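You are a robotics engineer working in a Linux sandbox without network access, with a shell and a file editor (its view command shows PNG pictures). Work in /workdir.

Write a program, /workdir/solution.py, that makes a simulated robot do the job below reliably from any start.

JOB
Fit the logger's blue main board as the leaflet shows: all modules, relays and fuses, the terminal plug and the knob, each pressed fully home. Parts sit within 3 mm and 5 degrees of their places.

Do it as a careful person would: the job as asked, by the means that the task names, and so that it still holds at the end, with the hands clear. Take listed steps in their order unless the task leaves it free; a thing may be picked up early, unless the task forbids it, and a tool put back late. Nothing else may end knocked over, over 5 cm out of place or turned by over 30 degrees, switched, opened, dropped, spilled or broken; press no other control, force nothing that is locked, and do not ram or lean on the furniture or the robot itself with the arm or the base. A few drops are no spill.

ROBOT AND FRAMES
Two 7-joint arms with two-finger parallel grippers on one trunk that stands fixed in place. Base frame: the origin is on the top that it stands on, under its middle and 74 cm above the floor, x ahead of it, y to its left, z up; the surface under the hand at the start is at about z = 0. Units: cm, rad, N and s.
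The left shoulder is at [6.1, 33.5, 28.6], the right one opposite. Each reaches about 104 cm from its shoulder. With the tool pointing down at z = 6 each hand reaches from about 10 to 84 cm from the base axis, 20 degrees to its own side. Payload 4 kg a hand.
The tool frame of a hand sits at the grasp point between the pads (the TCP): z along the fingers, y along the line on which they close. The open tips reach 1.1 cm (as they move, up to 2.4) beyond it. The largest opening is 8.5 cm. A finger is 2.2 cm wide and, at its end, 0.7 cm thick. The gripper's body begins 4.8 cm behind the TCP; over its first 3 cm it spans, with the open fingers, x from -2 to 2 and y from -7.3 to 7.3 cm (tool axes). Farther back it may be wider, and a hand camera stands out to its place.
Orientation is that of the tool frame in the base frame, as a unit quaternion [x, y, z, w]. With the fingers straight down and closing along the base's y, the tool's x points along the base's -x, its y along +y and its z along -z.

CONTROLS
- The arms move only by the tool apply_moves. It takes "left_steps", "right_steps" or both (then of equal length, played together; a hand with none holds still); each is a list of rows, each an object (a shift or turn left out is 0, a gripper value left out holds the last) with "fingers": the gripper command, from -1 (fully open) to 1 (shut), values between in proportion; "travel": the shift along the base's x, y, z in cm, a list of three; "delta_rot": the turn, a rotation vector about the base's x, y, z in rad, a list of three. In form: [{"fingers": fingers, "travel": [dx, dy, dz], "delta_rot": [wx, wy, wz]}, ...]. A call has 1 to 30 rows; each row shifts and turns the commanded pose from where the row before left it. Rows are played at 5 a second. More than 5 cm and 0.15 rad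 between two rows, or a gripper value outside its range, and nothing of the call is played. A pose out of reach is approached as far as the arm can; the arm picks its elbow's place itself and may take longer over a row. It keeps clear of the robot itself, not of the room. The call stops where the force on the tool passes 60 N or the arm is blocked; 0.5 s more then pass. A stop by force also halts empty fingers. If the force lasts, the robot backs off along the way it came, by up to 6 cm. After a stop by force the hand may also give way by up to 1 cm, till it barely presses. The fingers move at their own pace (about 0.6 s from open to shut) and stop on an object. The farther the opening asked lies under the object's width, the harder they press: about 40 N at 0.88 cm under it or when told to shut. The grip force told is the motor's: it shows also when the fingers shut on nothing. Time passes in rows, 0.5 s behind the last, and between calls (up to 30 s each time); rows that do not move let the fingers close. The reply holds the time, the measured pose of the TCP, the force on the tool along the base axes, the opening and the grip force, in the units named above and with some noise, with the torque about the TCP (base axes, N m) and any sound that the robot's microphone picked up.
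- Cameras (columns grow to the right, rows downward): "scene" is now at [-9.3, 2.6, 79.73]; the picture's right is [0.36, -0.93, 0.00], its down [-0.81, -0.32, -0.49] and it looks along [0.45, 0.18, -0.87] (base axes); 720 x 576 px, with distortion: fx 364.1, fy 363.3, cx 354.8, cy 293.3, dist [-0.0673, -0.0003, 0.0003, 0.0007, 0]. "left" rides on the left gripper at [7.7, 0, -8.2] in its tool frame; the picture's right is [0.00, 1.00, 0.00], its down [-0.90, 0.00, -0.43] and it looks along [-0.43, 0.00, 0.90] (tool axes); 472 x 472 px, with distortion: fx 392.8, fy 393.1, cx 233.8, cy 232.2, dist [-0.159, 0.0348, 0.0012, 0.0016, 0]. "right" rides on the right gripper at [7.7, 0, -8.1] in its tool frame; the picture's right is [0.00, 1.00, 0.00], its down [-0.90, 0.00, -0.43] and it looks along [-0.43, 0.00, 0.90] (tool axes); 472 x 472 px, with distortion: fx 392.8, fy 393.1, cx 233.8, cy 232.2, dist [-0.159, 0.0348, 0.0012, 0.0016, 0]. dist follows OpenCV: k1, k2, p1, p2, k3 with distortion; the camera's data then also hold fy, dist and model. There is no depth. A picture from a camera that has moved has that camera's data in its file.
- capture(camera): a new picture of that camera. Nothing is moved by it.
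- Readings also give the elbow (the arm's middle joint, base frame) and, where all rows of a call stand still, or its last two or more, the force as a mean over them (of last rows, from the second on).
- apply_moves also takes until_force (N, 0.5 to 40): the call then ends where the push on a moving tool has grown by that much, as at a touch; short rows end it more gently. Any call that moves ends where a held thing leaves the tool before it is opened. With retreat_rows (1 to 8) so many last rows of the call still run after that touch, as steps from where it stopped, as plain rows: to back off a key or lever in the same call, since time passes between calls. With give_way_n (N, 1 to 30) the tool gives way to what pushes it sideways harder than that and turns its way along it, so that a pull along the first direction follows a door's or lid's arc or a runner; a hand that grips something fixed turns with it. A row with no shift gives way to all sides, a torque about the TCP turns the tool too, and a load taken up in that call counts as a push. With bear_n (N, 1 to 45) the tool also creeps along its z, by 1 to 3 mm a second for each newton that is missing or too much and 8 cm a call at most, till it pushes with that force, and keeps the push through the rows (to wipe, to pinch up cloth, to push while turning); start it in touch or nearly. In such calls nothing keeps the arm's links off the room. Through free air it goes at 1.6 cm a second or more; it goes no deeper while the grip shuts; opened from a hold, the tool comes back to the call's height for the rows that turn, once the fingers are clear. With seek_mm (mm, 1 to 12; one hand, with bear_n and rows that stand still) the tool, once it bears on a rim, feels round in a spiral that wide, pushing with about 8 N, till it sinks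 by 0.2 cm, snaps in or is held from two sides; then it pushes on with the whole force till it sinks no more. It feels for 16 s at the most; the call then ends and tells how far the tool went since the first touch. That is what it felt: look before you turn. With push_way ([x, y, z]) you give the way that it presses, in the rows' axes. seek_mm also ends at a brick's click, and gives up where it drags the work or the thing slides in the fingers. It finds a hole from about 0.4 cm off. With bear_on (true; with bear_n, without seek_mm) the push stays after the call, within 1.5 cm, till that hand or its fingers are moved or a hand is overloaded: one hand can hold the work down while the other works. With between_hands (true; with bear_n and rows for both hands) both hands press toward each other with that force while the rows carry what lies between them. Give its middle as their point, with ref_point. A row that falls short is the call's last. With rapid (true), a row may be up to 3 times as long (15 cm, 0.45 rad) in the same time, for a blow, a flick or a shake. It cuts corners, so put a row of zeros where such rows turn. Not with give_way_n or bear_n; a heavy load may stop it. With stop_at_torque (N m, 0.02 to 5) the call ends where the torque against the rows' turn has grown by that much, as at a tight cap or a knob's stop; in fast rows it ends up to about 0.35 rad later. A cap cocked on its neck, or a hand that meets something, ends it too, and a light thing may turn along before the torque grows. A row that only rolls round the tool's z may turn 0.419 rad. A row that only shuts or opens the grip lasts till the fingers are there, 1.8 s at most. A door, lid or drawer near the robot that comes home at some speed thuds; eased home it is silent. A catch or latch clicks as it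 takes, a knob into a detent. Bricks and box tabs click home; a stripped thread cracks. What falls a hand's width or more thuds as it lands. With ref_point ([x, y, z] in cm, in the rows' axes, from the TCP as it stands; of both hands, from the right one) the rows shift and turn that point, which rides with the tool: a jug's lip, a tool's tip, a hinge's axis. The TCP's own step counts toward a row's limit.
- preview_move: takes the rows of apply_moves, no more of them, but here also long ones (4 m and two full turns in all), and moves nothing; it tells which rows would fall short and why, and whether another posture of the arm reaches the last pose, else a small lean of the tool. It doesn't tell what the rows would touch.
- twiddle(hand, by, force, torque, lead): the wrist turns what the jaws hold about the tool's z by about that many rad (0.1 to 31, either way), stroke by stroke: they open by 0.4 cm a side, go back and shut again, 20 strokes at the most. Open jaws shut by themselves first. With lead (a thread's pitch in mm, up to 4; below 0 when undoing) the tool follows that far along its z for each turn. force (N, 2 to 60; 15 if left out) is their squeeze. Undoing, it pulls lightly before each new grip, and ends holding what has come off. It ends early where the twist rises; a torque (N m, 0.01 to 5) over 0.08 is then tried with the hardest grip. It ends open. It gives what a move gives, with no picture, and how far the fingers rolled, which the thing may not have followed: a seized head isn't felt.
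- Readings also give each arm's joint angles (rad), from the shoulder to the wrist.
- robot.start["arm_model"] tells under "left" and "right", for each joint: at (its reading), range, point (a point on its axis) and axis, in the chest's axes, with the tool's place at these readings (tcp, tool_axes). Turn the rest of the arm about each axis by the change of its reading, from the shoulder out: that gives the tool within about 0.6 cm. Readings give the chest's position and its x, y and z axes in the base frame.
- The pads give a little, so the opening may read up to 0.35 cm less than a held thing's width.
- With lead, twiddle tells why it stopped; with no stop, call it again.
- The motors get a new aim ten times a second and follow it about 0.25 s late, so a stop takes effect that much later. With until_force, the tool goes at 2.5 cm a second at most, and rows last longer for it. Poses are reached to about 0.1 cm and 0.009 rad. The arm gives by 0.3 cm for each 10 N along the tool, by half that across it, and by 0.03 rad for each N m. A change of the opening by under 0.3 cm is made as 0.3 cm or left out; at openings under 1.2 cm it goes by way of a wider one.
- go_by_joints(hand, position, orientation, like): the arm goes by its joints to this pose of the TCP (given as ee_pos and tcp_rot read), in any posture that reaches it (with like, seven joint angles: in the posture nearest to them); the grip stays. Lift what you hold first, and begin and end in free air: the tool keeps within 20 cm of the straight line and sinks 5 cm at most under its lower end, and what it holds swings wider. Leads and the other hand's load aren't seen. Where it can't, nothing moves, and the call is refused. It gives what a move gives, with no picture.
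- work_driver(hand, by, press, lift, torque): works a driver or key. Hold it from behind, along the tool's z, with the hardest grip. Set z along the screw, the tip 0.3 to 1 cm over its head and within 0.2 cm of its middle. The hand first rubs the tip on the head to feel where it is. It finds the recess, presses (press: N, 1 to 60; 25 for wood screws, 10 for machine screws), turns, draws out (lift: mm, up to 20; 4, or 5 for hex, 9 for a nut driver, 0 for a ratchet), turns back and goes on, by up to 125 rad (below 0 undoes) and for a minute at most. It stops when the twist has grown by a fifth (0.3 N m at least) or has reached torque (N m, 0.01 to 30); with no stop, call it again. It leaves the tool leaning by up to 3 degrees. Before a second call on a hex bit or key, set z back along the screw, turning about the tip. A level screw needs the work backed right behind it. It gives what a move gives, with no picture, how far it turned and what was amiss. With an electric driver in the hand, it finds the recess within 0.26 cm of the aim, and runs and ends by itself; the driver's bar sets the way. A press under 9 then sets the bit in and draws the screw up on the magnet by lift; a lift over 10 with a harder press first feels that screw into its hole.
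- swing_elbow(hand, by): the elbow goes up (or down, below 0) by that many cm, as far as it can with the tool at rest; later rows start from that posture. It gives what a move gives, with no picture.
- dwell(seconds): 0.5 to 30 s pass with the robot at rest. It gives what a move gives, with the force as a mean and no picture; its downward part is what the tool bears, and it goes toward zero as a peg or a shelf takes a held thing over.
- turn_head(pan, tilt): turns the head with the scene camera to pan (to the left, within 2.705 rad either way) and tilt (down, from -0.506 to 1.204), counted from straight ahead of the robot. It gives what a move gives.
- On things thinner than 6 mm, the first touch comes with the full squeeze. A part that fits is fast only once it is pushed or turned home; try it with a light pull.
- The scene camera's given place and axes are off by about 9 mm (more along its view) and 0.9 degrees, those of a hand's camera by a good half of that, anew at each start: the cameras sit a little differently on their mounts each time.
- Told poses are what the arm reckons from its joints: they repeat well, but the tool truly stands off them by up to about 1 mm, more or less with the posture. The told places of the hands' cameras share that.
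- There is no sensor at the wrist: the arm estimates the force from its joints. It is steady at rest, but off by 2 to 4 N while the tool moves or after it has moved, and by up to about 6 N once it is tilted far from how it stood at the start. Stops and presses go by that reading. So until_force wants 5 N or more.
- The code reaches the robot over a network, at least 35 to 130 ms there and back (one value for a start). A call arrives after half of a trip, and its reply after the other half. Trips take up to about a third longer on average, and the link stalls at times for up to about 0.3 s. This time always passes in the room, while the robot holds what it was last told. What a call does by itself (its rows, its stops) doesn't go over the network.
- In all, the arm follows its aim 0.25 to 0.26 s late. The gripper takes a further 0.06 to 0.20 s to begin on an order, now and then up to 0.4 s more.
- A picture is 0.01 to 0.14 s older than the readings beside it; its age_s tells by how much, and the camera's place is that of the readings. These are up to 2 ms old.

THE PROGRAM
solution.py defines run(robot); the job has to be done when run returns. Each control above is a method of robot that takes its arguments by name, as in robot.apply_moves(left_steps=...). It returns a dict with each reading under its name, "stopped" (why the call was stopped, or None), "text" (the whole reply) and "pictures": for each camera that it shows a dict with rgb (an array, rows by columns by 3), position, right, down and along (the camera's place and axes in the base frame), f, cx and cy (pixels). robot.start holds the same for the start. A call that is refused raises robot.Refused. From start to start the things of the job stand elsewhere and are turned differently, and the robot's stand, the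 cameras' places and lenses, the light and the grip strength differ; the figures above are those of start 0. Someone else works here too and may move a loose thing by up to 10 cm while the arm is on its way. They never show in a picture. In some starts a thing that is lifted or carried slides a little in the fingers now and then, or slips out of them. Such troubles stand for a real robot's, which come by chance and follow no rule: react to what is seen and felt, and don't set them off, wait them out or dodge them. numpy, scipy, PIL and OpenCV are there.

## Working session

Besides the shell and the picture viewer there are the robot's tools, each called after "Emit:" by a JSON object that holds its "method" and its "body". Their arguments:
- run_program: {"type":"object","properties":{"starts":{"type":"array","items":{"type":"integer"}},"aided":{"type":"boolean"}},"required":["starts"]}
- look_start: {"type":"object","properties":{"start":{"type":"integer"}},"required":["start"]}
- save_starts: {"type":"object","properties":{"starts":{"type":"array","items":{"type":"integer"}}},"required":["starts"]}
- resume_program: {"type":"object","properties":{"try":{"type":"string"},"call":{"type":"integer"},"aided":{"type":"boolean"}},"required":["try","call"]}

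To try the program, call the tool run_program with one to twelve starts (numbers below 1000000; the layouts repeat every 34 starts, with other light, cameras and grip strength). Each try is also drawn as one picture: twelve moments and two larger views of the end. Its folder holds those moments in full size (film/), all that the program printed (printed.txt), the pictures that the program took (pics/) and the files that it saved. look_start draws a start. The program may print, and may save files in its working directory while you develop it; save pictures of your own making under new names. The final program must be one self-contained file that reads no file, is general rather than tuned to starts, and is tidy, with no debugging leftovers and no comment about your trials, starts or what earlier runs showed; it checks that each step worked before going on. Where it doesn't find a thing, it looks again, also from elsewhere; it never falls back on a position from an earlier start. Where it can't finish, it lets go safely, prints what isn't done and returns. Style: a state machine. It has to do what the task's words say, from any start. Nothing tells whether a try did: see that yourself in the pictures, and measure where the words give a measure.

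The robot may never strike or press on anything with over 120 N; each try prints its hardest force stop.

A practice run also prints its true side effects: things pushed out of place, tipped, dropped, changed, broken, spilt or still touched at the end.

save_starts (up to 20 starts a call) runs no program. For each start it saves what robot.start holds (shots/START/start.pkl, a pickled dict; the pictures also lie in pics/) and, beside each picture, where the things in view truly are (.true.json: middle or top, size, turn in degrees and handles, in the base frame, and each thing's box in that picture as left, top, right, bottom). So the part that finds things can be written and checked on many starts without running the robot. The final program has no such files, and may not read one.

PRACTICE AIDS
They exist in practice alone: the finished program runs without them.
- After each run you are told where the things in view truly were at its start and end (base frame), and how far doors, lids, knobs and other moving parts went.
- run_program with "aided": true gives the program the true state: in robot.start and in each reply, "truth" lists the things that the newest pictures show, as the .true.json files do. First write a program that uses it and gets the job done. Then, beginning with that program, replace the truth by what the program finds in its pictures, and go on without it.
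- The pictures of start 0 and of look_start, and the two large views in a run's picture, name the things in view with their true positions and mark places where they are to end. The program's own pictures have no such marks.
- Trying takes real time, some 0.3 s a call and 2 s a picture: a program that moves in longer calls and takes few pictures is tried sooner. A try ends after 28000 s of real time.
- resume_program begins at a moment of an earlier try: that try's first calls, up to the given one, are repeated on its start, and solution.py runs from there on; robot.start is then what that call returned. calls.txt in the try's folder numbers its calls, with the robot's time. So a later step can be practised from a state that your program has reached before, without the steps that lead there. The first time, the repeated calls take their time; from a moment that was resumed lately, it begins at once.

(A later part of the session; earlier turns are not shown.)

View /workdir/viz/a.png

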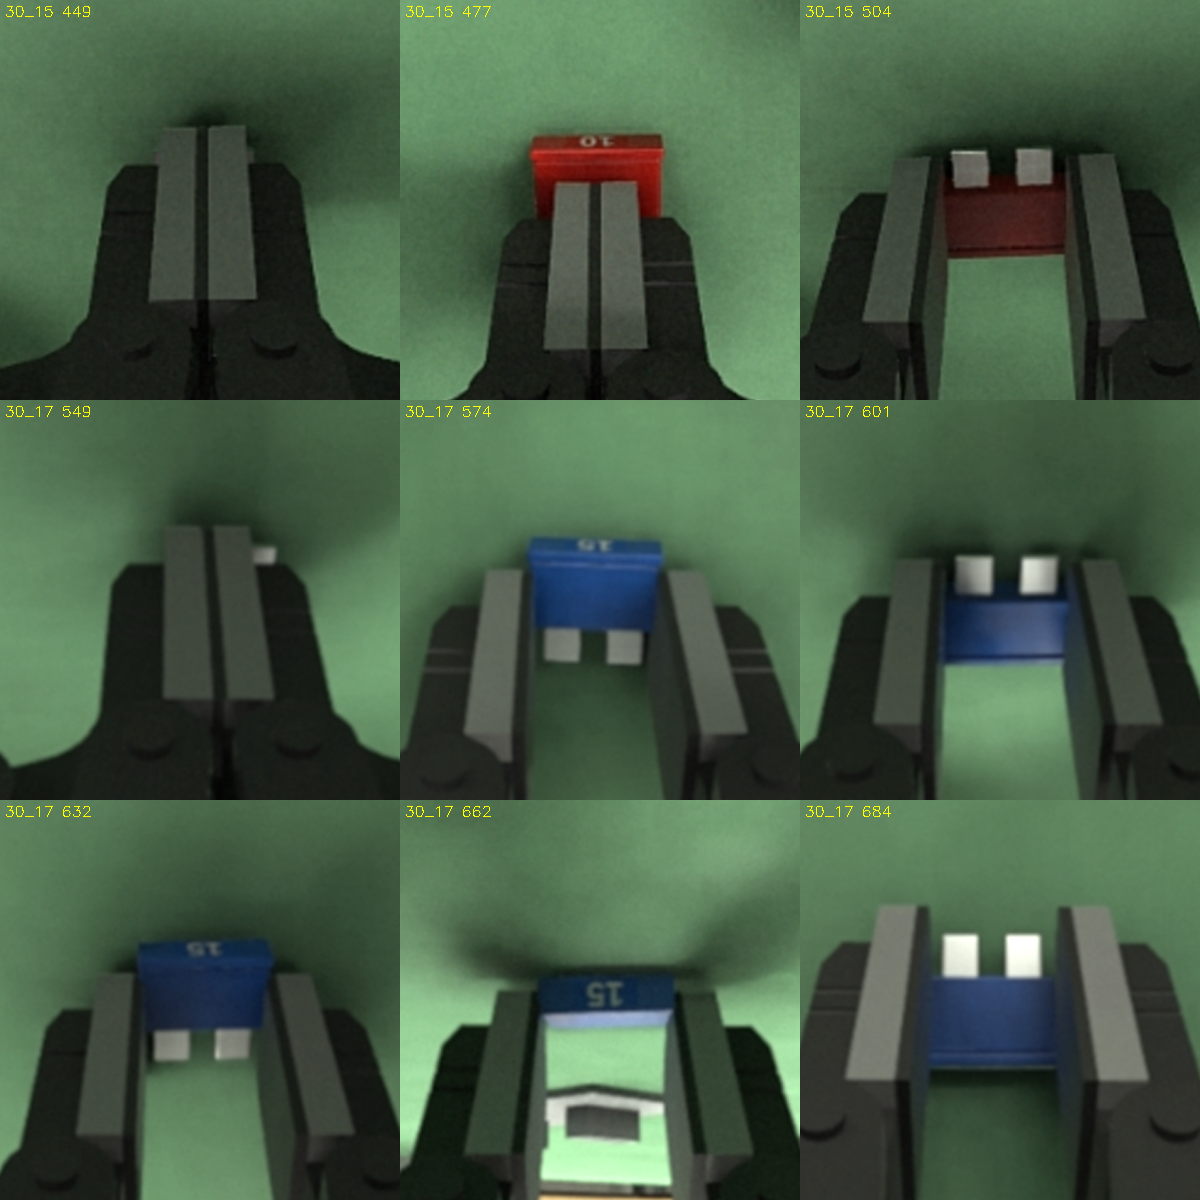

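```bash
cd /workdir; cat src/30_vision.py src/35_search.py
```

```text
# ---------------------------------------------------------------------------- pictures and edge fitting

class Picture:
    """A picture with its camera; blind (boxes) and limbs (balls) hide what lies behind them."""

    def __init__(self, data, mount=np.eye(4), gain=None, blind=Boxes(), limbs=()):
        axes = Rotation.from_matrix(np.array([data["right"], data["down"], data["along"]]).T).as_matrix()
        self.told = pose(axes, data["position"])
        self.pose = self.told @ mount
        self.focal = np.array([data["f"], data.get("fy", data["f"])])
        self.centre = np.array([data["cx"], data["cy"]])
        self.lens = np.array(data.get("dist", np.zeros(5)), float)
        self.blind, self.limbs = blind, limbs
        rgb = np.asarray(data["rgb"], np.float32)
        self.size = np.array(rgb.shape[1::-1])
        self.gain = self.balance(rgb, gain)
        self.rgb = rgb * self.gain
        self.smooth = cv2.GaussianBlur(self.rgb, (0, 0), 0.6)

    @staticmethod
    def balance(rgb, before):
        """Gains that give the mat its standard colour."""
        small = cv2.resize(rgb, None, fx=0.25, fy=0.25, interpolation=cv2.INTER_AREA).reshape(-1, 3) + 1
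        green_red, green_blue = small[:, 1] / small[:, 0], small[:, 1] / small[:, 2]
        mat = (green_red > 1.15) & (green_red < 2.0) & (green_blue > 1.1) & (green_blue < 2.0) & (small[:, 1] > 35)
        if before is not None and mat.mean() < 0.12:
            return before
        return PALETTE[0] / np.median(small[mat] if mat.any() else small, axis=0)

    def behind(self, *boxes):
        """The same picture with more of it hidden."""
        other = copy.copy(self)
        other.blind = Boxes.join([self.blind, *boxes])
        return other

    @property
    def eye(self):
        return self.pose[:3, 3]

    def project(self, points):
        local = (points - self.eye) @ self.pose[:3, :3]
        x, y = np.moveaxis(local[..., :2] / np.maximum(local[..., 2:], 0.5), -1, 0).clip(-1.5, 1.5)
        k1, k2, p1, p2, k3 = self.lens
        r = x * x + y * y
        radial = 1 + r * (k1 + r * (k2 + r * k3))
        bent = np.stack([x * radial + 2 * p1 * x * y + p2 * (r + 2 * x * x),
                         y * radial + 2 * p2 * x * y + p1 * (r + 2 * y * y)], -1)
        return np.where(local[..., 2:] > 0.5, bent * self.focal + self.centre, -1e3)

    def rays(self, pixels):
        bent = ((np.reshape(pixels, (-1, 1, 2)) - self.centre) / self.focal).astype(np.float64)
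        if not len(bent):
            return np.empty((0, 3))
        flat = cv2.undistortPointsIter(bent, np.eye(3), self.lens, None, None, (cv2.TERM_CRITERIA_COUNT, 12, 0))
        return np.c_[flat[:, 0], np.ones(len(flat))] @ self.pose[:3, :3].T

    def on_plane(self, pixels, height=0.0):
        rays = self.rays(pixels)
        return self.eye + rays * ((height - self.eye[2]) / np.minimum(rays[:, 2:], -1e-3))

    def inside(self, pixels, border=0):
        return ((pixels >= border) & (pixels <= self.size - 1 - border)).all(-1)

    def scale(self, point):
        """Pixels per cm at a point."""
        return self.focal[0] / np.linalg.norm(point - self.eye)

    def shows(self, points, border=4):
        points = np.reshape(points, (-1, 3))
        hidden = self.blind.entry(self.eye, points - self.eye).min(1, initial=np.inf) < 1
        return self.inside(self.project(points), border) & ~hidden

    def sample(self, pixels, image=None):
        """Values at a two-dimensional array of pixel places."""
        return cv2.remap(self.smooth if image is None else image, pixels.astype(np.float32), None,
                         cv2.INTER_CUBIC, borderMode=cv2.BORDER_REPLICATE)


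def shaded(paints, normals):
    """The colours of faces under light from above; paint -1 stands for the mat, first lit and then in shade."""
    colours = PALETTE[paints] * (0.5 + 0.5 * normals[:, 2:].clip(-0.3, 1))
    return np.array([np.where(paints[:, None] < 0, PALETTE[0] * light, colours) for light in (1.0, 0.55)])


@dataclass
class Edges:
    """Edge points of a model, and how far across each the picture shows its edge."""
    points: np.ndarray
    slope: np.ndarray
    offset: np.ndarray
    weight: np.ndarray
    index: np.ndarray


def measure_edges(picture, model, place, reach, backdrop="mat"):
    """Looks for the model's visible edges within reach (pixels) of where its place puts them."""
    points, body = carry(place, model.points), model.boxes.grown(-0.003).moved(place)
    index = np.nonzero(picture.shows(points, reach + 3))[0]
    index = index[body.entry(picture.eye, points[index] - picture.eye).min(1) > 1]
    points = points[index]
    pixels = picture.project(points)
    jacobian = (picture.project(points[:, None] + 0.01 * np.eye(3)) - pixels[:, None]) / 0.01
    along = np.einsum("ni,nij->nj", model.ways[index] @ place[:3, :3].T, jacobian)
    keep = np.linalg.norm(along, axis=1) > 0.3 * picture.scale(carry(place, model.middle))
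    along = unit(along)
    across = along[:, ::-1] * (1, -1)

    (paint_a, normal_a), (paint_b, normal_b) = (model.hits(place, picture.eye, picture.rays(pixels + side * across))
                                                for side in (-1.0, 1.0))
    expected = shaded(paint_b, normal_b) - shaded(paint_a, normal_a)
    outline = (paint_a < 0) != (paint_b < 0)
    contrast = np.linalg.norm(expected[0], axis=1) > 30
    keep &= contrast | outline | ((paint_a >= 0) & ((normal_a * normal_b).sum(1) < 0.6))
    if not keep.any():
        return Edges(np.empty((0, 3)), np.empty((0, 3)), np.empty(0), np.empty(0), index[keep])
    known = (contrast & ~(outline & (backdrop is None)))[keep]
    pixels = pixels + model.shifts[index, None] * across
    pixels, along, across, expected = pixels[keep], along[keep], across[keep], unit(expected[:, keep])

    steps = np.arange(-reach - 1, reach + 1.01, 0.5)
    line = pixels[:, None] + steps[:, None] * across[:, None]
    profile = sum(picture.sample(line + shift * along[:, None]) for shift in (-1.0, 0.0, 1.0)) / 3
    change = profile[:, 2:] - profile[:, :-2]
    size = np.linalg.norm(change, axis=2)
    agreement = np.einsum("nsc,knc->kns", change, expected).max(0) / np.maximum(size, 1e-3)
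    liking = np.where(known[:, None], np.clip(0.45 + agreement, 0.05, 1), 0.8)
    merit = np.minimum(size, 12 + 0.15 * size) * liking * np.exp(-(steps[1:-1] / reach) ** 2)
    peaks = (size[:, 1:-1] >= size[:, :-2]) & (size[:, 1:-1] > size[:, 2:])
    best = np.where(peaks, merit[:, 1:-1], 0).argmax(1) + 1
    rows = np.arange(len(best))
    before, top, after = (size[rows, best + k] for k in (-1, 0, 1))
    offset = steps[best + 1] + 0.25 * (after - before) / np.maximum(2 * top - before - after, 1e-3)
    weight = peaks[rows, best - 1] * np.clip((top - 2.5) / 8, 0, 1) * liking[rows, best]
    weight *= np.where(contrast[keep] | outline[keep], 1, 0.4)
    slope = np.einsum("nij,nj->ni", jacobian[keep], across)
    return Edges(points[keep], slope, np.where(weight > 0, offset, 0), weight, index[keep])


@dataclass
class Fit:
    """A fitted pose; support is the share of the looked-for edge points that lie on an edge."""
    place: np.ndarray
    information: np.ndarray
    support: float
    count: int

    def surplus(self, support):
        """How many more points lie on an edge than would at that support."""
        return self.count * (1 - support / max(self.support, 0.01))


def looseness(frame, shifts, turns):
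    """The information matrix of a pose known to within these shifts and turns along a frame's axes."""
    axes = np.kron(np.eye(2), frame[:3, :3])
    return axes @ np.diag(np.r_[shifts, turns] ** -2.0) @ axes.T


def fit_pose(pictures, model, place, prior, reaches=(5, 3, 2, 2), backdrop="mat", first_model=None):
    """Moves a model onto its edges in the pictures, of which the first may have its own; prior holds it back."""
    anchor, models = place, [first_model or model] + [model] * (len(pictures) - 1)
    for reach in reaches:
        middle = carry(place, model.middle)
        found = [measure_edges(*view, place, reach, backdrop) for view in zip(pictures, models)]
        points, slope, offset, weight = (np.concatenate([getattr(edges, name) for edges in found])
                                         for name in ("points", "slope", "offset", "weight"))
        rows = np.c_[slope, np.cross(points - middle, slope)]
        strayed, step = difference(place, anchor, middle), np.zeros(6)
        for width in reach * np.array([1.0, 0.6, 0.35, 0.25, 0.25]):
            trust = weight / (1 + ((offset - rows @ step) / width) ** 2) ** 2
            information = rows.T @ (rows * trust[:, None])
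            step = np.linalg.solve(information + prior, rows.T @ (offset * trust) - prior @ strayed)
        place = nudge(step, middle) @ place
    on_edge = (np.abs(offset - rows @ step) < 0.8) & (weight > 0.1)
    return Fit(place, information, on_edge.sum() / max(len(on_edge), 1), int(on_edge.sum()))


def calibrate(pictures, fits, board, board_prior):
    """The mount of a camera and the pose of the board that agree best with its fits in the pictures."""
    mount, anchor = np.eye(4), board
    mount_prior = looseness(np.eye(4), (0.8, 0.8, 1.5), (0.015, 0.015, 0.015))
    arm_noise = np.diag(np.r_[0.05, 0.05, 0.05, 0.002, 0.002, 0.002] ** 2)
    middle = carry(board, BOARD.middle)
    for _ in range(3):
        normal = np.block([[mount_prior, np.zeros((6, 6))], [np.zeros((6, 6)), board_prior]])
        pull = normal @ np.r_[difference(np.eye(4), mount), difference(anchor, board, middle)]
        for picture, fit in zip(pictures, fits):
            camera = picture.told @ mount
            rows = np.c_[np.kron(np.eye(2), camera[:3, :3]), -np.eye(6)]
            rows[:3, 3:6] = np.cross(camera[:3, :3].T, middle - camera[:3, 3]).T
            weight = np.linalg.inv(np.linalg.inv(fit.information + np.eye(6)) + arm_noise)
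            normal += rows.T @ weight @ rows
            pull += rows.T @ weight @ difference(board, camera @ inverse(picture.pose) @ fit.place, middle)
        step = np.linalg.solve(normal, pull)
        mount, board = mount @ nudge(step[:6]), nudge(step[6:], middle) @ board
    return mount, board
# ---------------------------------------------------------------------------- finding things by colour and shape

CODE_LOW, CODE_STEP, CODE_SHAPE = np.array([-1.7, -1.9, 2.0]), np.array([0.045, 0.045, 0.125]), (84, 80, 32)
TELLING = 3.0
BOX_RIM = np.array([p for p in itertools.product((-1, -0.5, 0, 0.5, 1), repeat=3) if np.sum(np.abs(p) == 1) >= 2])


def colour_codes(rgb):
    """Cells of a table over two hues and the brightness."""
    red, green, blue = np.moveaxis(np.maximum(rgb, 0) + 8, -1, 0)
    place = np.log(np.stack([red / green, blue / green, (red + green + blue) / 3], -1))
    cells = np.rint((place - CODE_LOW) / CODE_STEP).astype(int)
    return np.ravel_multi_index(tuple(np.moveaxis(cells, -1, 0)), CODE_SHAPE, mode="clip")


@lru_cache(None)
def misfit_table(paint):
    """How badly each colour suits a paint that may lie in shade, catch light from the mat or shine."""
    if PAINTS[paint] == "mat":
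        looks = [(0.5, 1.5, [0], [0], 0.0), (0.25, 2.0, [0, 6], [0, 0.5], 0.7), (0.04, 0.25, [0], [0, 0.5, 1], 2.0)]
    else:
        brightest = 2.3 if PAINTS[paint] == "steel" else 1.35
        looks = [(0.3, brightest, [0, 5, 10], [0, 0.5], 0.0), (0.1, 2.3, [0, 10, 20, 35], [0, 0.5, 1], 1.5)]
    if PAINTS[paint] in GLOSSY_PAINTS:
        looks.append((0.7, 1.35, [40, 50, 60, 75, 90, 110, 140], [0], 2.0))
    mirrored = PALETTE[PAINTS.index("board")] if PAINTS[paint] == "mirror" else PALETTE[paint]
    colours = np.unique(np.linspace(PALETTE[paint], mirrored, 20), axis=0)
    table = np.full(CODE_SHAPE, 6.0, np.float32)
    for darkest, brightest, hazes, tints, rarity in looks:
        free = np.ones(CODE_SHAPE, bool)
        shades = np.geomspace(darkest, brightest, 60)[:, None, None] * colours
        for haze, tint in itertools.product(hazes, tints):
            free.flat[colour_codes(shades * (1 - tint * np.array([0.16, 0, 0.18])) + haze)] = False
        table = np.minimum(table, 0.5 * distance_transform_edt(free, 0.5) ** 2 + rarity)
    return table.astype(np.float32).ravel()


def paint_boxes(image, picture, boxes, values):
    """Draws boxes in their order."""
    rims = boxes.middle[:, None] + (BOX_RIM * boxes.half[:, None]) @ boxes.axes.transpose(0, 2, 1)
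    for pixels, value in zip(picture.project(rims), np.broadcast_to(values, len(boxes))):
        pixels = pixels[pixels[:, 0] > -999]
        if len(pixels) > 2:
            cv2.fillConvexPoly(image, cv2.convexHull(np.rint(pixels * 8).astype(np.int32)), int(value), shift=3)


def paint_balls(image, picture, balls, value):
    for ball in balls:
        way = ball[:3] - picture.eye
        if np.linalg.norm(way) > 1.05 * ball[3] and unit(way) @ picture.pose[:3, 2] > 0.2:
            ring = np.array([level(angle) for angle in np.arange(12) * np.pi / 6]) @ lifting(unit(way))
            pixels = picture.project(ball[:3] + ring * ball[3] * 1.1)
            cv2.fillConvexPoly(image, cv2.convexHull(np.rint(pixels[pixels[:, 0] > -999]).astype(np.int32)), value)


def lookup(picture, image, points):
    """An image's values where points show in the picture, and 0 for points outside it."""
    pixels = np.rint(picture.project(points)).astype(int)
    column, row = np.moveaxis(np.clip(pixels, 0, picture.size - 1), -1, 0)
    return image[row, column] * picture.inside(pixels)


def widened(mask, pixels):
    return cv2.dilate(mask.astype(np.uint8), np.ones((2 * int(pixels) + 1,) * 2, np.uint8)) > 0


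class Evidence:
    """Pixel by pixel, how much better a paint explains a picture than the mat and the known things do."""

    def __init__(self, picture, seen, known=()):
        self.picture, self.seen, self.codes, self.maps = picture, seen, colour_codes(picture.smooth), {}
        labels = np.zeros(seen.shape, np.uint8)
        if known:
            boxes = Boxes.join(thing.kind.model.boxes.moved(thing.place) for thing in known)
            paints = np.concatenate([thing.kind.model.paints for thing in known])
            order = np.argsort(boxes.corners()[:, :, 2].max(1), kind="stable")
            paint_boxes(labels, picture, boxes[order], paints[order])
        self.backdrop = np.full(seen.shape, 6.0, np.float32)
        for paint in np.unique(labels):
            there = widened(labels == paint, 2 + 0.15 * picture.scale(picture.on_plane(picture.centre)[0]))
            self.backdrop[there] = np.minimum(self.backdrop[there], misfit_table(paint)[self.codes[there]])
        self.strange = np.clip(self.backdrop - 2.5, 0, TELLING) * seen

    def of(self, paint):
        if paint not in self.maps:
            self.maps[paint] = np.clip(self.backdrop - misfit_table(paint)[self.codes], -TELLING, TELLING) * self.seen
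        return self.maps[paint]

    def of_any(self, paints):
        return np.max([self.of(paint) for paint in paints], axis=0).clip(0)

    def seeds(self, kind, height, count, least=0.5):
        """Where the colours of a kind gather: points at a height."""
        picture = self.picture
        blur = 0.3 * kind.model.radius * picture.scale(picture.on_plane(picture.centre, height)[0])
        heat = cv2.GaussianBlur(self.of_any(kind.telling), (0, 0), max(blur, 1.0))
        for _ in range(count):
            _, top, _, pixel = cv2.minMaxLoc(heat)
            if top < least:
                return
            cv2.circle(heat, pixel, int(3.5 * blur) + 2, 0, -1)
            yield picture.on_plane(np.array(pixel, float), height)[0]

    def judge(self, kind, place):
        """The evidence that a thing at this place explains (cm2), and how well it fills its outline and no more."""
        model, picture = kind.model, self.picture
        middle = carry(place, model.middle)
        scale = picture.scale(middle)
        reach = 1.3 * (model.radius + 0.7) * scale
        step = max(1, int(reach / 45))
        steps = np.arange(-reach, reach, step)
        pixels = np.rint(picture.project(middle) + np.stack(np.meshgrid(steps, steps), -1)).astype(int)
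        paints = model.hits(place, picture.eye, picture.rays(pixels))[0].reshape(pixels.shape[:2])
        at = tuple(np.moveaxis(np.clip(pixels, 0, picture.size - 1)[..., ::-1], -1, 0))
        inside, seen = paints >= 0, picture.inside(pixels) & self.seen[at]
        if not (inside & seen).any():
            return Verdict(0.0, -1.0, 0.0)
        gain = sum(self.of(paint)[at][seen & (paints == paint)].sum() for paint in model.palette)
        ring = widened(inside, 0.6 * scale / step + 2) & ~widened(inside, 0.15 * scale / step + 1)
        spill = np.where(seen, self.strange[at], 0.5)[ring].mean()
        return Verdict(gain * (step / scale) ** 2, (gain / (inside & seen).sum() - 2 * spill) / TELLING,
                       seen[inside].mean())


@dataclass
class Verdict:
    gain: float
    quality: float
    in_view: float


class Patch:
    """The evidence round a point on a coarse grid, against which a model is tried in many rotations."""

    def __init__(self, evidence, model, point, cells, slack):
        self.picture, self.model, self.point = evidence.picture, model, point
        self.step = max(1.0, model.radius * self.picture.scale(point) / cells)
        self.centre, self.paints = self.picture.project(point), model.palette
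        self.rays = self.picture.rays(self.grid(int(1.25 * cells)))
        self.shifts = self.grid(slack).reshape(-1, 2)
        area, side = self.grid(int(1.25 * cells) + slack).astype(np.float32), 2 * int(1.25 * cells) + 1
        maps = np.stack([cv2.remap(cv2.blur(evidence.of(paint), (int(self.step / 2) * 2 + 1,) * 2), area, None,
                                   cv2.INTER_LINEAR) for paint in self.paints], -1)
        self.windows = sliding_window_view(maps, (side, side), (0, 1)).reshape(len(self.shifts), -1)

    def grid(self, count):
        steps = np.arange(-count, count + 1) * self.step
        return self.centre + np.stack(np.meshgrid(steps, steps), -1)

    def match(self, rotations):
        """For each rotation the best score and the ray on which the model's middle then lies."""
        places = [self.model.placed(rotation, self.point) for rotation in rotations]
        stencils = [(self.model.hits(place, self.picture.eye, self.rays)[0] == self.paints[:, None]).ravel()
                    for place in places]
        scores = np.array(stencils, np.float32) @ self.windows.T * (self.step / self.picture.scale(self.point)) ** 2
        return scores.max(1), unit(self.picture.rays(self.shifts[scores.argmax(1)]))


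def crossing(eyes, rays):
    """The point nearest to several lines of sight."""
    across = np.eye(3) - rays[:, :, None] * rays[:, None]
    return np.linalg.solve(across.sum(0), np.einsum("nij,nj->i", across, eyes))


def guesses(views, kind, ups, point, count):
    """Likely poses near a point: lying on the table if there is one view, anywhere if there are more."""
    model, eyes = kind.model, np.array([view.picture.eye for view in views])

    def best(patches, rotations):
        scores, rays = zip(*(patch.match(rotations) for patch in patches))
        scores, rays = np.sum(scores, 0), np.array(rays)
        for index in np.argsort(-scores):
            if len(views) > 1:
                yield model.placed(rotations[index], crossing(eyes, rays[:, index]))
            else:
                height, ray = carry(model.laid(rotations[index], 0, 0), model.middle)[2], rays[0, index]
                yield model.laid(rotations[index], *(eyes[0] + ray * (height - eyes[0, 2]) / ray[2])[:2])

    rotations = [turn(EZ * yaw) @ lifting(up) for up in ups for yaw in np.arange(20) * np.pi / 10]
    chosen = []
    for place in best([Patch(view, model, point, 11, 9) for view in views], rotations):
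        if all(np.sum((place @ twin * other)[:3, :3]) < 2.7 for other in chosen for twin in kind.twins):
            chosen.append(place)
        if len(chosen) == count:
            break
    axes = np.eye(3) if len(views) > 1 else [EZ]
    for place in chosen:
        for angle in (0.13, 0.08, 0.04) if len(views) > 1 else (0.11, 0.04):
            patches = [Patch(view, model, carry(place, model.middle), 18, 4) for view in views]
            place = next(best(patches, [turn(np.dot(signs, axes) * angle) @ place[:3, :3]
                                        for signs in itertools.product((0, -1, 1), repeat=len(axes))]))
        yield place


ON_TABLE = looseness(np.eye(4), (0.5, 0.5, 0.01), (0.001, 0.001, 0.2))
ANYWHERE = looseness(np.eye(4), (0.4, 0.4, 0.4), (0.2, 0.2, 0.2))
ALL_SIDES = np.array([level(2.4 * k) * np.sqrt(1 - z * z) + z * EZ for k, z in enumerate(np.linspace(-0.98, 0.98, 50))])


@dataclass
class Sighting:
    kind: Kind
    fit: Fit
    gain: float
    quality: float

    @property
    def place(self):
        return self.fit.place

    @property
    def merit(self):
        return self.gain * (0.5 + self.fit.support) + 0.05 * self.fit.surplus(0.4)

    @property
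    def score(self):
        """How well colours and edges agree with the model, up to 1."""
        return min((self.quality + self.fit.support) / 2, self.quality + 0.25)


def examine(views, kind, place, prior, reach=0.25, backdrop="mat"):
    """Fits a kind of thing near a place and judges the outcome."""
    pictures = [view.picture for view in views]
    widest = max(3.0, reach * pictures[0].scale(place[:3, 3]))
    fit = fit_pose(pictures, kind.model, place, prior, (widest, 0.6 * widest + 0.8, 2.5, 2), backdrop)
    verdicts = [view.judge(kind, fit.place) for view in views]
    if kind.model.solid.moved(fit.place).bottom() < -0.7 and kind is not BOARD_KIND:
        return Sighting(kind, fit, 0.0, -1.0)
    whole = max(verdict.in_view for verdict in verdicts) > 0.6
    quality = np.average([verdict.quality for verdict in verdicts], weights=[v.in_view + 1e-6 for v in verdicts])
    return Sighting(kind, fit, sum(verdict.gain for verdict in verdicts), quality if whole else -1.0)


def search(views, kind, point, prior, reach=0.25):
    """The best sighting of a kind near a point, resting on the table (one view) or in any pose (more views)."""
    ups, count = (kind.sides, 4) if len(views) == 1 else ([*kind.sides, *ALL_SIDES], 6)
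    found = [examine(views, kind, place, prior, reach) for place in guesses(views, kind, ups, point, count)]
    return max(found, key=lambda seen: seen.merit)


def fit_gripped(picture, model, tool, place):
    """Fits a part that the pads have just closed on; returns its pose and the model as this picture shows it."""
    prior = looseness(tool, (0.03, 0.1, 0.03), (0.02, 0.003, 0.02))
    prior[2, 2] += 0.02 ** -2
    fit = fit_pose([picture], model, place, prior, (7, 5, 3, 2), None)
    return fit, model.as_seen(measure_edges(picture, model, fit.place, 3, None))


def fit_held(picture, model, tool, place):
    """Follows a part between the pads: where it was, unless the picture agrees clearly better with a slide."""
    def fit(start, spread, swing, reaches):
        prior = looseness(tool, (spread, 0.1, spread), (0.01, swing, 0.01))
        return fit_pose([picture], model, start, prior, reaches, None)

    near = fit(place, 0.015, 0.003, (5, 3, 2))
    if near.support > 0.85 or len(model.points) < 40:
        return near
    middle = carry(place, model.middle)
    across = np.cross(unit(middle - picture.eye), tool[:3, 1])
    starts = [nudge(np.r_[across * shift, tool[:3, 1] * swing], middle) @ place
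              for shift in np.linspace(-0.8, 0.8, 9) for swing in (-0.15, 0, 0.15)]
    rough = sorted((fit(start, 0.2, 0.05, (5, 3)) for start in starts), key=lambda found: -found.count)
    far = max((fit(found.place, 0.2, 0.05, (3, 2, 2)) for found in rough[:4]), key=lambda found: found.count)
    return far if far.support > max(near.support + 0.15, 0.55) and far.count > near.count else near


def fit_watched(pictures, model, own_model, tool, place):
    """Fits a part between the pads in the hand's own picture, which leaves its distance open, and one from the side."""
    middle, prior = carry(place, model.middle), looseness(tool, (0.2, 0.1, 0.2), (0.01, 0.07, 0.01))
    along = unit(middle - pictures[0].eye)
    starts = [nudge(np.r_[along * shift, tool[:3, 1] * swing], middle) @ place
              for shift in (0, -0.3, 0.3, -0.6, 0.6) for swing in (0, -0.17, 0.17)]

    def merit(fit):
        return fit.surplus(0.6) - 8 * np.linalg.norm(difference(fit.place, place, middle) * (1, 1, 1, 4, 4, 4))

    return max((fit_pose(pictures, model, start, prior, (5, 3, 2, 2), None, own_model) for start in starts), key=merit)


def differing(model, places, eye, cells=48):
    """Points round a model, the area that each stands for, and the paints seen there for each of its places."""
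    middle = carry(places[0], model.middle)
    steps = np.linspace(-model.radius, model.radius, cells)
    points = middle + np.stack(np.meshgrid(steps, steps, [0]), -1).reshape(-1, 3) @ lifting(unit(eye - middle))
    return points, (steps[1] - steps[0]) ** 2, [model.hits(place, eye, points - eye)[0] for place in places]


def telling_apart(kind, place, eye):
    """How different a thing and its double look from a point."""
    _, area, (own, other) = differing(kind.model, (place, place @ kind.double), eye)
    return area * np.linalg.norm(PALETTE[own.clip(0)] - PALETTE[other.clip(0)], axis=1).clip(0, 120).sum() / 120


def preference(view, kind, place):
    """How much better a view's colours suit a place than its double, where the two differ (cm2)."""
    picture = view.picture
    points, area, paints = differing(kind.model, (place, place @ kind.double), picture.eye, 120)
    telling = (paints[0] != paints[1]) & lookup(picture, view.seen, points) & picture.shows(points)
    codes, backdrop = (lookup(picture, image, points[telling]) for image in (view.codes, view.backdrop))
    misfits = [np.array([misfit_table(paint)[code] if paint >= 0 else behind
                         for paint, code, behind in zip(shown[telling], codes, backdrop)]) for shown in paints]
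    return area * np.clip(misfits[1] - misfits[0], -TELLING, TELLING).sum()


def solder_preference(view, kind, place):
    """The same for the upright display, from the lengths of its two rows of solder dots."""
    picture, (spacing, long, short), total = view.picture, KEYS["display"], 0.0
    along = np.arange(-3.3, 3.3, 0.04)
    zones = [np.abs(along) < short / 2 - 0.1, np.abs(np.abs(along) - (long + short) / 4) < (long - short) / 4 - 0.12,
             np.abs(along) > long / 2 + 0.25]
    for side in (1, -1):
        points = carry(place, [[(x, side * spacing + y, CARD_TOP + 0.03) for x in along] for y in (0, -0.07, 0.07)])
        free = kind.model.boxes.moved(place).entry(picture.eye, points[0] - picture.eye).min(1) > 1
        if (free & picture.shows(points[0])).mean() > 0.95:
            red = picture.sample(picture.project(points))[..., 0].max(0)
            dotted, doubtful, bare = (red[zone].mean() for zone in zones)
            total += side * np.clip(doubtful - (dotted + bare) / 2, -abs(dotted - bare), abs(dotted - bare)) / 6
    return total


def lead_over_double(views, kind, place, double):
    """How much better the views suit a fitted place than its double, which is fitted too; 1 is a clear lead."""
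    judge = solder_preference if kind is KINDS["display"] and place[2, 2] > 0.8 else preference
    return sum(judge(view, kind, place) - judge(view, kind, double) for view in views) / 2
```

```bash
cd /workdir; cat src/50_world.py src/15_model.py
```

```text
# ---------------------------------------------------------------------------- what is where

TABLE_TOP = Boxes.of([(-200, 200, -200, 200, -20, 0)])
SURE, LIKELY = 0.58, 0.4    # scores of sightings
NEAR_BOARD = looseness(np.eye(4), (0.3, 0.3, 0.1), (0.004, 0.004, 0.02))
STILL_THERE = looseness(np.eye(4), (0.2, 0.2, 0.07), (0.001, 0.001, 0.1))
STILL_PROPPED = looseness(np.eye(4), (0.15, 0.15, 0.15), (0.01, 0.01, 0.03))


@dataclass(eq=False)
class Station:
    """A pose in which a part rests: on the "table", "propped" up, or at a socket of the "board"."""
    place: np.ndarray
    where: str = "table"
    cost: float = 0.0
    socket: np.ndarray = None


@dataclass(eq=False)
class Thing:
    """A thing at a place; lead is how sure it is that it doesn't lie the other way round."""
    kind: Kind
    place: np.ndarray
    where: str = "table"
    checked: bool = False
    lead: float = 0.0

    @property
    def middle(self):
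        return carry(self.place, self.kind.model.middle)

    @property
    def solid(self):
        return self.kind.model.solid.moved(self.place)

    def overlaps(self, other, depth):
        return self.solid.clearance(np.eye(4)[None], other.solid)[0] < -depth


def resting(kind, place):
    """The nearest pose in which a thing rests on the table, if it is near enough to be that; else None."""
    up, middle = place[2, :3], carry(place, kind.model.middle)
    side = kind.nearest_side(up)
    if kind.rolls:
        place = place @ flat_pose(0, 0, heading(up) - heading(side))
        up = place[2, :3]
    laid = kind.model.laid(lifting(place[:3, :3] @ side) @ place[:3, :3], *middle[:2])
    slant, lift = np.arccos(min(side @ up, 1)), middle[2] - carry(laid, kind.model.middle)[2]
    return laid if slant < 0.04 + 0.16 / kind.model.radius and lift < 0.45 else None


class World:
    """The room, the board with the steps that are fitted, the loose things, and where looking may pay."""

    def __init__(self):
        self.table = self.leaflet = self.board = self.overview = None
        self.walls, self.felt, self.loose, self.fitted = Boxes(), Boxes(), [], set()
        self.leaflet_margin, self.changes = 3.5, []
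        self.interest = np.zeros(CELLS.shape[:2], np.float32)

    def seat(self, step):
        return self.board @ SEATS[step]

    def assembly(self):
        """The board and what is fitted on it."""
        board = [] if self.board is None else [Thing(BOARD_KIND, self.board)]
        return board + [Thing(KINDS[STEPS[step][0]], self.seat(step)) for step in sorted(self.fitted)]

    def things(self, without=None):
        return self.assembly() + [thing for thing in self.loose if thing is not without]

    def of_kind(self, kind):
        return [thing for thing in self.loose if thing.kind is kind]

    def wanted(self):
        """The kinds that should lie about, each as many times as it should."""
        return [KINDS["stand"], *(KINDS[name] for step, (name, _, _) in enumerate(STEPS) if step not in self.fitted)]

    def missing(self):
        return [kind for kind in dict.fromkeys(self.wanted()) if len(self.of_kind(kind)) < self.wanted().count(kind)]

    def leaflet_box(self, margin):
        return Boxes() if self.leaflet is None else LEAFLET.moved(self.leaflet).grown(margin)

    def obstacles(self, without=None):
        return Boxes.join([TABLE_TOP, MAST, self.walls, self.felt, self.leaflet_box(self.leaflet_margin),
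                           *(thing.solid for thing in self.things(without))])

    def note_obstacle(self, point):
        self.felt = Boxes.join([self.felt, Boxes.of([(-0.5, 0.5, -0.5, 0.5, 0, 0.5)]).moved(flat_pose(*point[:2], 0))])

    def goals(self, step):
        return [Station(self.seat(step) @ twin, "board", 0, SEATS[step] @ twin) for twin in KINDS[STEPS[step][0]].twins]

    def seen(self, picture, leaflet=True):
        """The pixels that show the table top or things on it."""
        hidden = np.zeros(picture.size[::-1], np.uint8)
        paint_boxes(hidden, picture, Boxes.join([picture.blind, self.leaflet_box(0.8) if leaflet else Boxes()]), 1)
        paint_balls(hidden, picture, picture.limbs, 1)
        return (hidden == 0) & self.table.mask(picture, 1.0)

    def masked(self, picture, without=None):
        """The picture without what the known things hide."""
        return picture.behind(*(thing.solid for thing in self.things(without)))

    def evidence(self, picture, without=None):
        return Evidence(picture, self.seen(picture), self.things(without))

    def place_leaflet(self, picture, lead=12):
        seen = self.seen(picture.behind(BOARD.hull.grown(0.7).moved(self.board)), leaflet=False)
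        self.leaflet = find_leaflet(picture, seen, self.table, self.board, self.leaflet, lead)

    def place_board(self, picture):
        """Looks for the board all over a picture; returns the sighting if it is there."""
        evidence = Evidence(picture, self.seen(picture, leaflet=False))
        found = [search([evidence], BOARD_KIND, point, ON_TABLE) for point in evidence.seeds(BOARD_KIND, DECK, 2)]
        best = max(found, key=lambda sighting: sighting.merit, default=None)
        if best is None or best.gain < 300:
            return None
        self.board = best.place
        return best

    def note_spots(self, pictures):
        """Makes what the head camera can't explain worth a look, and in a lesser way what it can't see."""
        views = [self.evidence(picture) for picture in pictures]
        strange = np.max([lookup(view.picture, cv2.erode(view.strange, np.ones((2, 2), np.uint8)), CELLS + 0.7 * EZ)
                          for view in views], axis=0)
        hidden = ~np.any([lookup(view.picture, view.seen, CELLS) for view in views], axis=0)
        near = np.linalg.norm(CELLS - self.board[:3, 3], axis=2) < 52
        free = Boxes.join([MAST, self.leaflet_box(0.5)]).distance(CELLS).min(1).reshape(hidden.shape) > 0
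        self.interest = ((strange.clip(0, 1) * (0.1 + near) + 0.02 * hidden * near + 0.001 + 0.002 * near)
                         * free * (self.table.inset(CELLS) > 3)).astype(np.float32)

    def note_changes(self, picture):
        """Compares a head picture with the last one: what has turned up unexplained is worth a look."""
        before, fitted = self.overview or (picture, self.fitted)
        self.overview = picture, set(self.fitted)
        known = np.zeros(picture.size[::-1], np.uint8)
        newly = [Thing(KINDS[STEPS[step][0]], self.seat(step)) for step in self.fitted - fitted]
        paint_boxes(known, picture, Boxes.join(thing.solid.grown(0.6) for thing in self.loose + newly), 1)
        change = (np.abs(picture.smooth - before.smooth) / (np.minimum(picture.smooth, before.smooth) + 40)).max(2)
        fresh = ((cv2.blur(change, (3, 3)) > 0.25) & ~mat_mask(picture) & (known == 0)
                 & self.seen(picture) & self.seen(before))
        count, _, stats, middles = cv2.connectedComponentsWithStats(widened(fresh, 1).astype(np.uint8))
        for index in np.argsort(stats[1:count, cv2.CC_STAT_AREA]) + 1:
            if 30 < stats[index, cv2.CC_STAT_AREA] < 1500:
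                point = picture.on_plane(middles[index], SOCKET_TOP)[0]
                self.changes.insert(0, point if self.on_board(point) else picture.on_plane(middles[index], 0.8)[0])
                self.hint(self.changes[0], 3, 2.0)

    def hint(self, point, reach, worth=0.1):
        self.interest += worth * (np.linalg.norm((CELLS - point)[..., :2], axis=2) < reach)

    def best_spot(self, least):
        """The point of the table most worth a look, unless none is worth the least."""
        worth = cv2.GaussianBlur(self.interest, (0, 0), 6) * 226
        return CELLS[np.unravel_index(worth.argmax(), worth.shape)] if worth.max() > least else None

    def tick_off(self, point, picture=None):
        self.interest[np.linalg.norm(CELLS - point, axis=2) < 9] *= 0.3
        if picture is not None:
            inner = cv2.erode(self.seen(picture).astype(np.uint8), np.ones((41, 41), np.uint8), borderValue=0)
            self.interest[(lookup(picture, inner, CELLS) > 0) & (np.linalg.norm(CELLS - picture.eye, axis=2) < 45)] = 0

    def forget(self, thing):
        if thing in self.loose:
            self.loose.remove(thing)

    def plain(self, picture, point):
        """Whether a picture looks down on a point from near enough to judge what lies there."""
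        way = picture.eye - point
        return np.linalg.norm(way) < 48 and unit(way)[2] > 0.55 and picture.shows(point, 8)[0]

    def recheck(self, view, busy):
        """Forgets the loose things that are gone from a view and corrects the others; returns the doubted ones."""
        doubted = []
        for thing in [thing for thing in self.loose if thing is not busy and self.plain(view.picture, thing.middle)]:
            if view.judge(thing.kind, thing.place).in_view > 0.95:
                sighting = examine([view], thing.kind, thing.place, ON_TABLE)
                if sighting.quality < 0 and sighting.fit.support < 0.45:
                    self.forget(thing)
                    self.hint(thing.middle, 11)
                elif sighting.score > SURE and not thing.checked:
                    thing.place = sighting.place
                elif sighting.score < LIKELY and not thing.checked:
                    doubted.append(thing)
        return doubted

    def observe(self, picture, busy=None):
        """Checks the loose things in a picture, but for a busy one, and adds new ones, which may oust doubted ones."""
        seen, board = self.seen(picture), BOARD.hull.moved(self.board)
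        doubted = self.recheck(Evidence(picture, seen, self.assembly()), busy)
        evidence = Evidence(picture, seen, [thing for thing in self.things() if thing not in doubted])
        found = [search([evidence], kind, point, ON_TABLE) for kind in dict.fromkeys(self.wanted())
                 for point in evidence.seeds(kind, 0.8, 3) if self.plain(picture, point) and board.distance(point) > 0]
        missing, unsure = self.missing(), []
        for sighting in sorted(found, key=lambda sighting: -sighting.merit * (1 + 0.3 * (sighting.kind in missing))):
            thing = Thing(sighting.kind, sighting.place)
            rivals = [other for other in self.things() + unsure if thing.overlaps(other, 0.25)]
            if sighting.score > SURE and all(rival in doubted for rival in rivals):
                self.loose = [other for other in self.loose if other not in rivals] + [thing]
            elif sighting.score > LIKELY and not rivals:
                unsure.append(thing)

    def on_board(self, point):
        return BOARD.hull.moved(self.board).distance(point)[0, 0] < 1.5

    def suspects(self, picture, kind, anywhere):
        """Points in a picture where a kind of part may lie although it doesn't show as lying flat on the table."""
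        self.changes = [point for point in self.changes if not any(
            np.linalg.norm(point - thing.middle) < thing.kind.model.radius for thing in self.loose)]
        coloured = [point for point in self.evidence(picture).seeds(kind, 1.2, 3, 1.0)
                    if anywhere or not (self.on_board(point) or self.leaflet_box(2.0).distance(point).min() < 0)]
        return [point for point in self.changes + coloured if self.plain(picture, point)]

    def confirm(self, part, picture):
        """Whether a part is still in its place; the place is then made to suit this picture."""
        view = self.evidence(picture, part)
        sighting = examine([view], part.kind, part.place, STILL_THERE if part.where == "table" else STILL_PROPPED)
        quality = view.judge(part.kind, sighting.place).quality
        if sighting.fit.support < 0.5 and (quality < 0 or sighting.fit.support + quality < 0.45):
            return False
        part.place = sighting.place
        return True

    def settle(self, part, step, pictures):
        """Tells what a measured part rests on."""
        part.checked, part.where, laid = True, "propped", resting(part.kind, part.place)
        part.place = raised(part.place, max(-part.solid.bottom(), 0))
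        if laid is not None:
            flat = Thing(part.kind, fit_pose(pictures, part.kind.model, laid, ON_TABLE, (4, 3, 2, 2)).place)
            if not any(flat.overlaps(other, 0.2) for other in self.things(part)):
                part.place, part.where = flat.place, "table"
        for station in self.goals(step):
            off = difference(part.place, station.place, station.place[:3, 3])
            if np.hypot(*off[:2]) < 0.3 and off[2] < part.kind.lead - 0.25 and np.linalg.norm(off[3:]) < 0.27:
                part.where = station.where

    def sight_board(self, picture):
        """The board's pose as a close picture shows it, or None; a board that has shifted is followed."""
        picture = picture.behind(*(thing.solid.grown(0.1) for thing in self.loose))
        model = assembled(frozenset(self.fitted))
        fit = fit_pose([picture], model, self.board, NEAR_BOARD, (7, 4, 3, 2))
        if fit.support < 0.5:
            fit = max((fit_pose([picture], model, self.board @ flat_pose(x, y, 0), NEAR_BOARD, (10, 7, 4, 3, 2))
                       for x in (-0.6, 0, 0.6) for y in (-0.6, 0, 0.6)), key=lambda fit: fit.support)
        if fit.support < 0.42 or fit.count < 50:
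            return None
        if np.abs(carry(fit.place, BOARD.low) - carry(self.board, BOARD.low))[:2].max() > 0.25:
            self.board = flattened(fit.place)
        return fit.place

    def register(self, picture):
        """Makes a close picture's camera suit the board's place; tells whether the board shows there."""
        shown = self.sight_board(picture)
        if shown is not None:
            picture.pose = self.board @ inverse(shown) @ picture.pose
        return shown is not None

    def height_over_seat(self, step, picture, part=None):
        """How far above its home a slanting picture shows a step's part in its socket, or None if it isn't there."""
        kind, seat = KINDS[STEPS[step][0]], self.seat(step)
        others = [thing for thing in self.things(part) if not np.allclose(thing.place, seat)]
        view = Evidence(picture.behind(BOARD.solid.moved(self.board).grown(-0.1), *(t.solid for t in others[1:])),
                        self.seen(picture), others)
        prior = looseness(seat, (0.02, 0.02, 0.5), (0.03, 0.03, 0.02))
        found = [examine([view], kind, raised(seat, share * kind.lead), prior, backdrop=None) for share in (0, 0.5, 1)]
        best = max(found, key=lambda sighting: sighting.fit.support)
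        there = best.fit.support > 0.5 and best.fit.count > 25 and best.gain > -0.8 * kind.model.radius ** 2
        return (best.place - seat)[2, 3] if there else None

    def measure(self, part, pictures):
        """Fits a part freely in several pictures; returns the sighting, and its lead over the part's double."""
        kind, views = part.kind, [self.evidence(picture, part) for picture in pictures]
        sighting = examine(views, kind, part.place, ANYWHERE)
        if sighting.score < 0.7:
            points = [min(view.seeds(kind, part.middle[2], 3), key=lambda point: np.linalg.norm(point - part.middle),
                          default=part.middle) for view in views]
            eyes = np.array([picture.eye for picture in pictures])
            other = search(views, kind, crossing(eyes, unit(points - eyes)), ANYWHERE)
            sighting = max(sighting, other, key=lambda sighting: sighting.merit)
        if kind.double is None:
            return sighting, np.inf
        double = examine(views, kind, sighting.place @ kind.double, ANYWHERE)
        lead = lead_over_double(views, kind, sighting.place, double.place)
        for sign, found in ((1, sighting), (-1, double)):
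            lead += sign * part.lead * (np.linalg.norm(difference(found.place, part.place)[3:]) < 0.6)
        return (sighting, lead) if lead > 0 else (double, -lead)
# ---------------------------------------------------------------------------- box models

# Colours as they show in a picture that is balanced on the table's mat.
COLOURS = {
    "mat": (100, 140, 100), "black": (42, 43, 43), "hole": (6, 7, 7), "steel": (132, 134, 129),
    "white": (195, 193, 178), "board": (18, 42, 86), "laminate": (26, 68, 36), "pine": (25, 52, 33),
    "screen": (62, 87, 163), "red": (178, 52, 44), "wine": (95, 24, 18), "violet": (62, 32, 78),
    "orange": (205, 104, 30), "green": (55, 130, 66), "blue": (45, 95, 180), "navy": (20, 34, 58),
    "grey": (111, 114, 108), "solder": (100, 105, 98), "mirror": (130, 188, 134),
}
PAINTS = list(COLOURS)
DULL_PAINTS = ("black", "hole", "mirror", "solder", "navy")
GLOSSY_PAINTS = ("red", "orange", "green", "blue")
PALETTE = np.array(list(COLOURS.values()), np.float32)
MIRROR, STEEL = PAINTS.index("mirror"), PAINTS.index("steel")


def block(paint, x, y, length, depth, low, high):
    return paint, Boxes([(x, y, (low + high) / 2)], [np.eye(3)], [(length / 2, depth / 2, (high - low) / 2)])


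def drum(paint, x, y, diameter, low, high, count=4):
    """An upright cylinder, as the union of slats turned about its axis."""
    half_angle = np.pi / 2 / count
    radius = diameter / 2 / np.sqrt(np.sinc(1 / count))
    half = (radius * np.cos(half_angle), radius * np.sin(half_angle), (high - low) / 2)
    return paint, Boxes([(x, y, (low + high) / 2)] * count,
                        [turn(EZ * 2 * half_angle * k) for k in range(count)], [half] * count)


class Model:
    """A rigid thing made of painted boxes, with points along its edges: at a spacing, but no more than most."""

    def __init__(self, pieces, spacing=0.12, most=100):
        self.pieces = pieces
        self.boxes = Boxes.join(boxes for _, boxes in pieces)
        self.paints = np.concatenate([[PAINTS.index(paint)] * len(boxes) for paint, boxes in pieces])
        self.palette = np.unique([*self.paints, *[STEEL] * (MIRROR in self.paints)])
        corners = self.boxes.corners().reshape(-1, 3)
        self.low, self.high = corners.min(0), corners.max(0)
        self.middle, self.radius = (self.low + self.high) / 2, np.linalg.norm(self.high - self.low) / 2
        self.hull = Boxes([self.middle], [np.eye(3)], [(self.high - self.low) / 2])
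        self.solid = self.boxes[self.boxes.half.min(1) > 0.02]
        self.weight = np.average(self.boxes.middle, axis=0, weights=self.boxes.half.prod(1))
        points, ways, slats = [], [], [len(boxes) > 1 for _, boxes in pieces for _ in range(len(boxes))]
        for middle, axes, half, slat in zip(self.boxes.middle, self.boxes.axes, self.boxes.half, slats):
            for axis in np.nonzero(half * (not slat, 1, 1) > 0.09)[0]:
                count = np.clip(int(2 * half[axis] / spacing) - 1, 1, most)
                for corner in CORNERS[CORNERS[:, axis] > 0]:
                    local = np.tile(corner, (count, 1))
                    local[:, axis] = np.linspace(-1, 1, count + 2)[1:-1]
                    points.append(middle + (local * half) @ axes.T)
                    ways += [axes[:, axis]] * count
        points = np.vstack(points)
        exposed = self.boxes.distance(points).min(1) > -0.004
        self.points, self.ways, self.shifts = points[exposed], np.array(ways)[exposed], np.zeros(exposed.sum())

    def as_seen(self, edges):
        """The model with only those edge points that a picture showed, and with how far off each one showed."""
        seen, clear = copy.copy(self), (edges.weight > 0.15) & (np.abs(edges.offset) < 2.2)
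        index = edges.index[clear]
        seen.points, seen.ways, seen.shifts = self.points[index], self.ways[index], edges.offset[clear]
        return seen

    def hits(self, place, eye, rays):
        """The paint that each ray meets (-1 for none) and the normal there; a mirror that shows the sky is steel."""
        boxes, rows = self.boxes.moved(place), np.arange(len(rays))
        entry = boxes.entry(eye, rays)
        index = entry.argmin(1)
        hit = np.isfinite(entry[rows, index])
        spots = eye + rays * np.where(hit, entry[rows, index], 0)[:, None] - boxes.middle[index]
        local = np.einsum("ni,nij->nj", spots, boxes.axes[index])
        face = (np.abs(local) - boxes.half[index]).argmax(1)
        normals = boxes.axes[index, :, face] * np.sign(local[rows, face])[:, None]
        paints = np.where(hit, self.paints[index], -1)
        skyward = rays[:, 2] > 2 * normals[:, 2] * np.einsum("ni,ni->n", rays, normals)
        return np.where((paints == MIRROR) & skyward, STEEL, paints), normals

    def placed(self, rotation, middle):
        return pose(rotation, middle - rotation @ self.middle)

    def laid(self, rotation, x, y, height=0.0):
        """The pose with its middle over a point and its lowest corner at a height."""
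        place = self.placed(rotation, np.array([x, y, 0.0]))
        return raised(place, height - self.boxes.moved(place).bottom())

    def resting_sides(self):
        """The directions that can point up when the thing lies still on a table."""
        planes = ConvexHull(self.boxes.corners().reshape(-1, 3)).equations
        normals, depths = planes[:, :3], -planes[:, 3] - planes[:, :3] @ self.weight
        slant = normals @ normals.T
        others = slant < np.cos(0.02)
        steady = ~(others & (depths[:, None] * (slant + 0.07 * np.sqrt(np.abs(1 - slant ** 2))) > depths)).any(1)
        return -normals[steady][np.argsort(depths[steady])]
```

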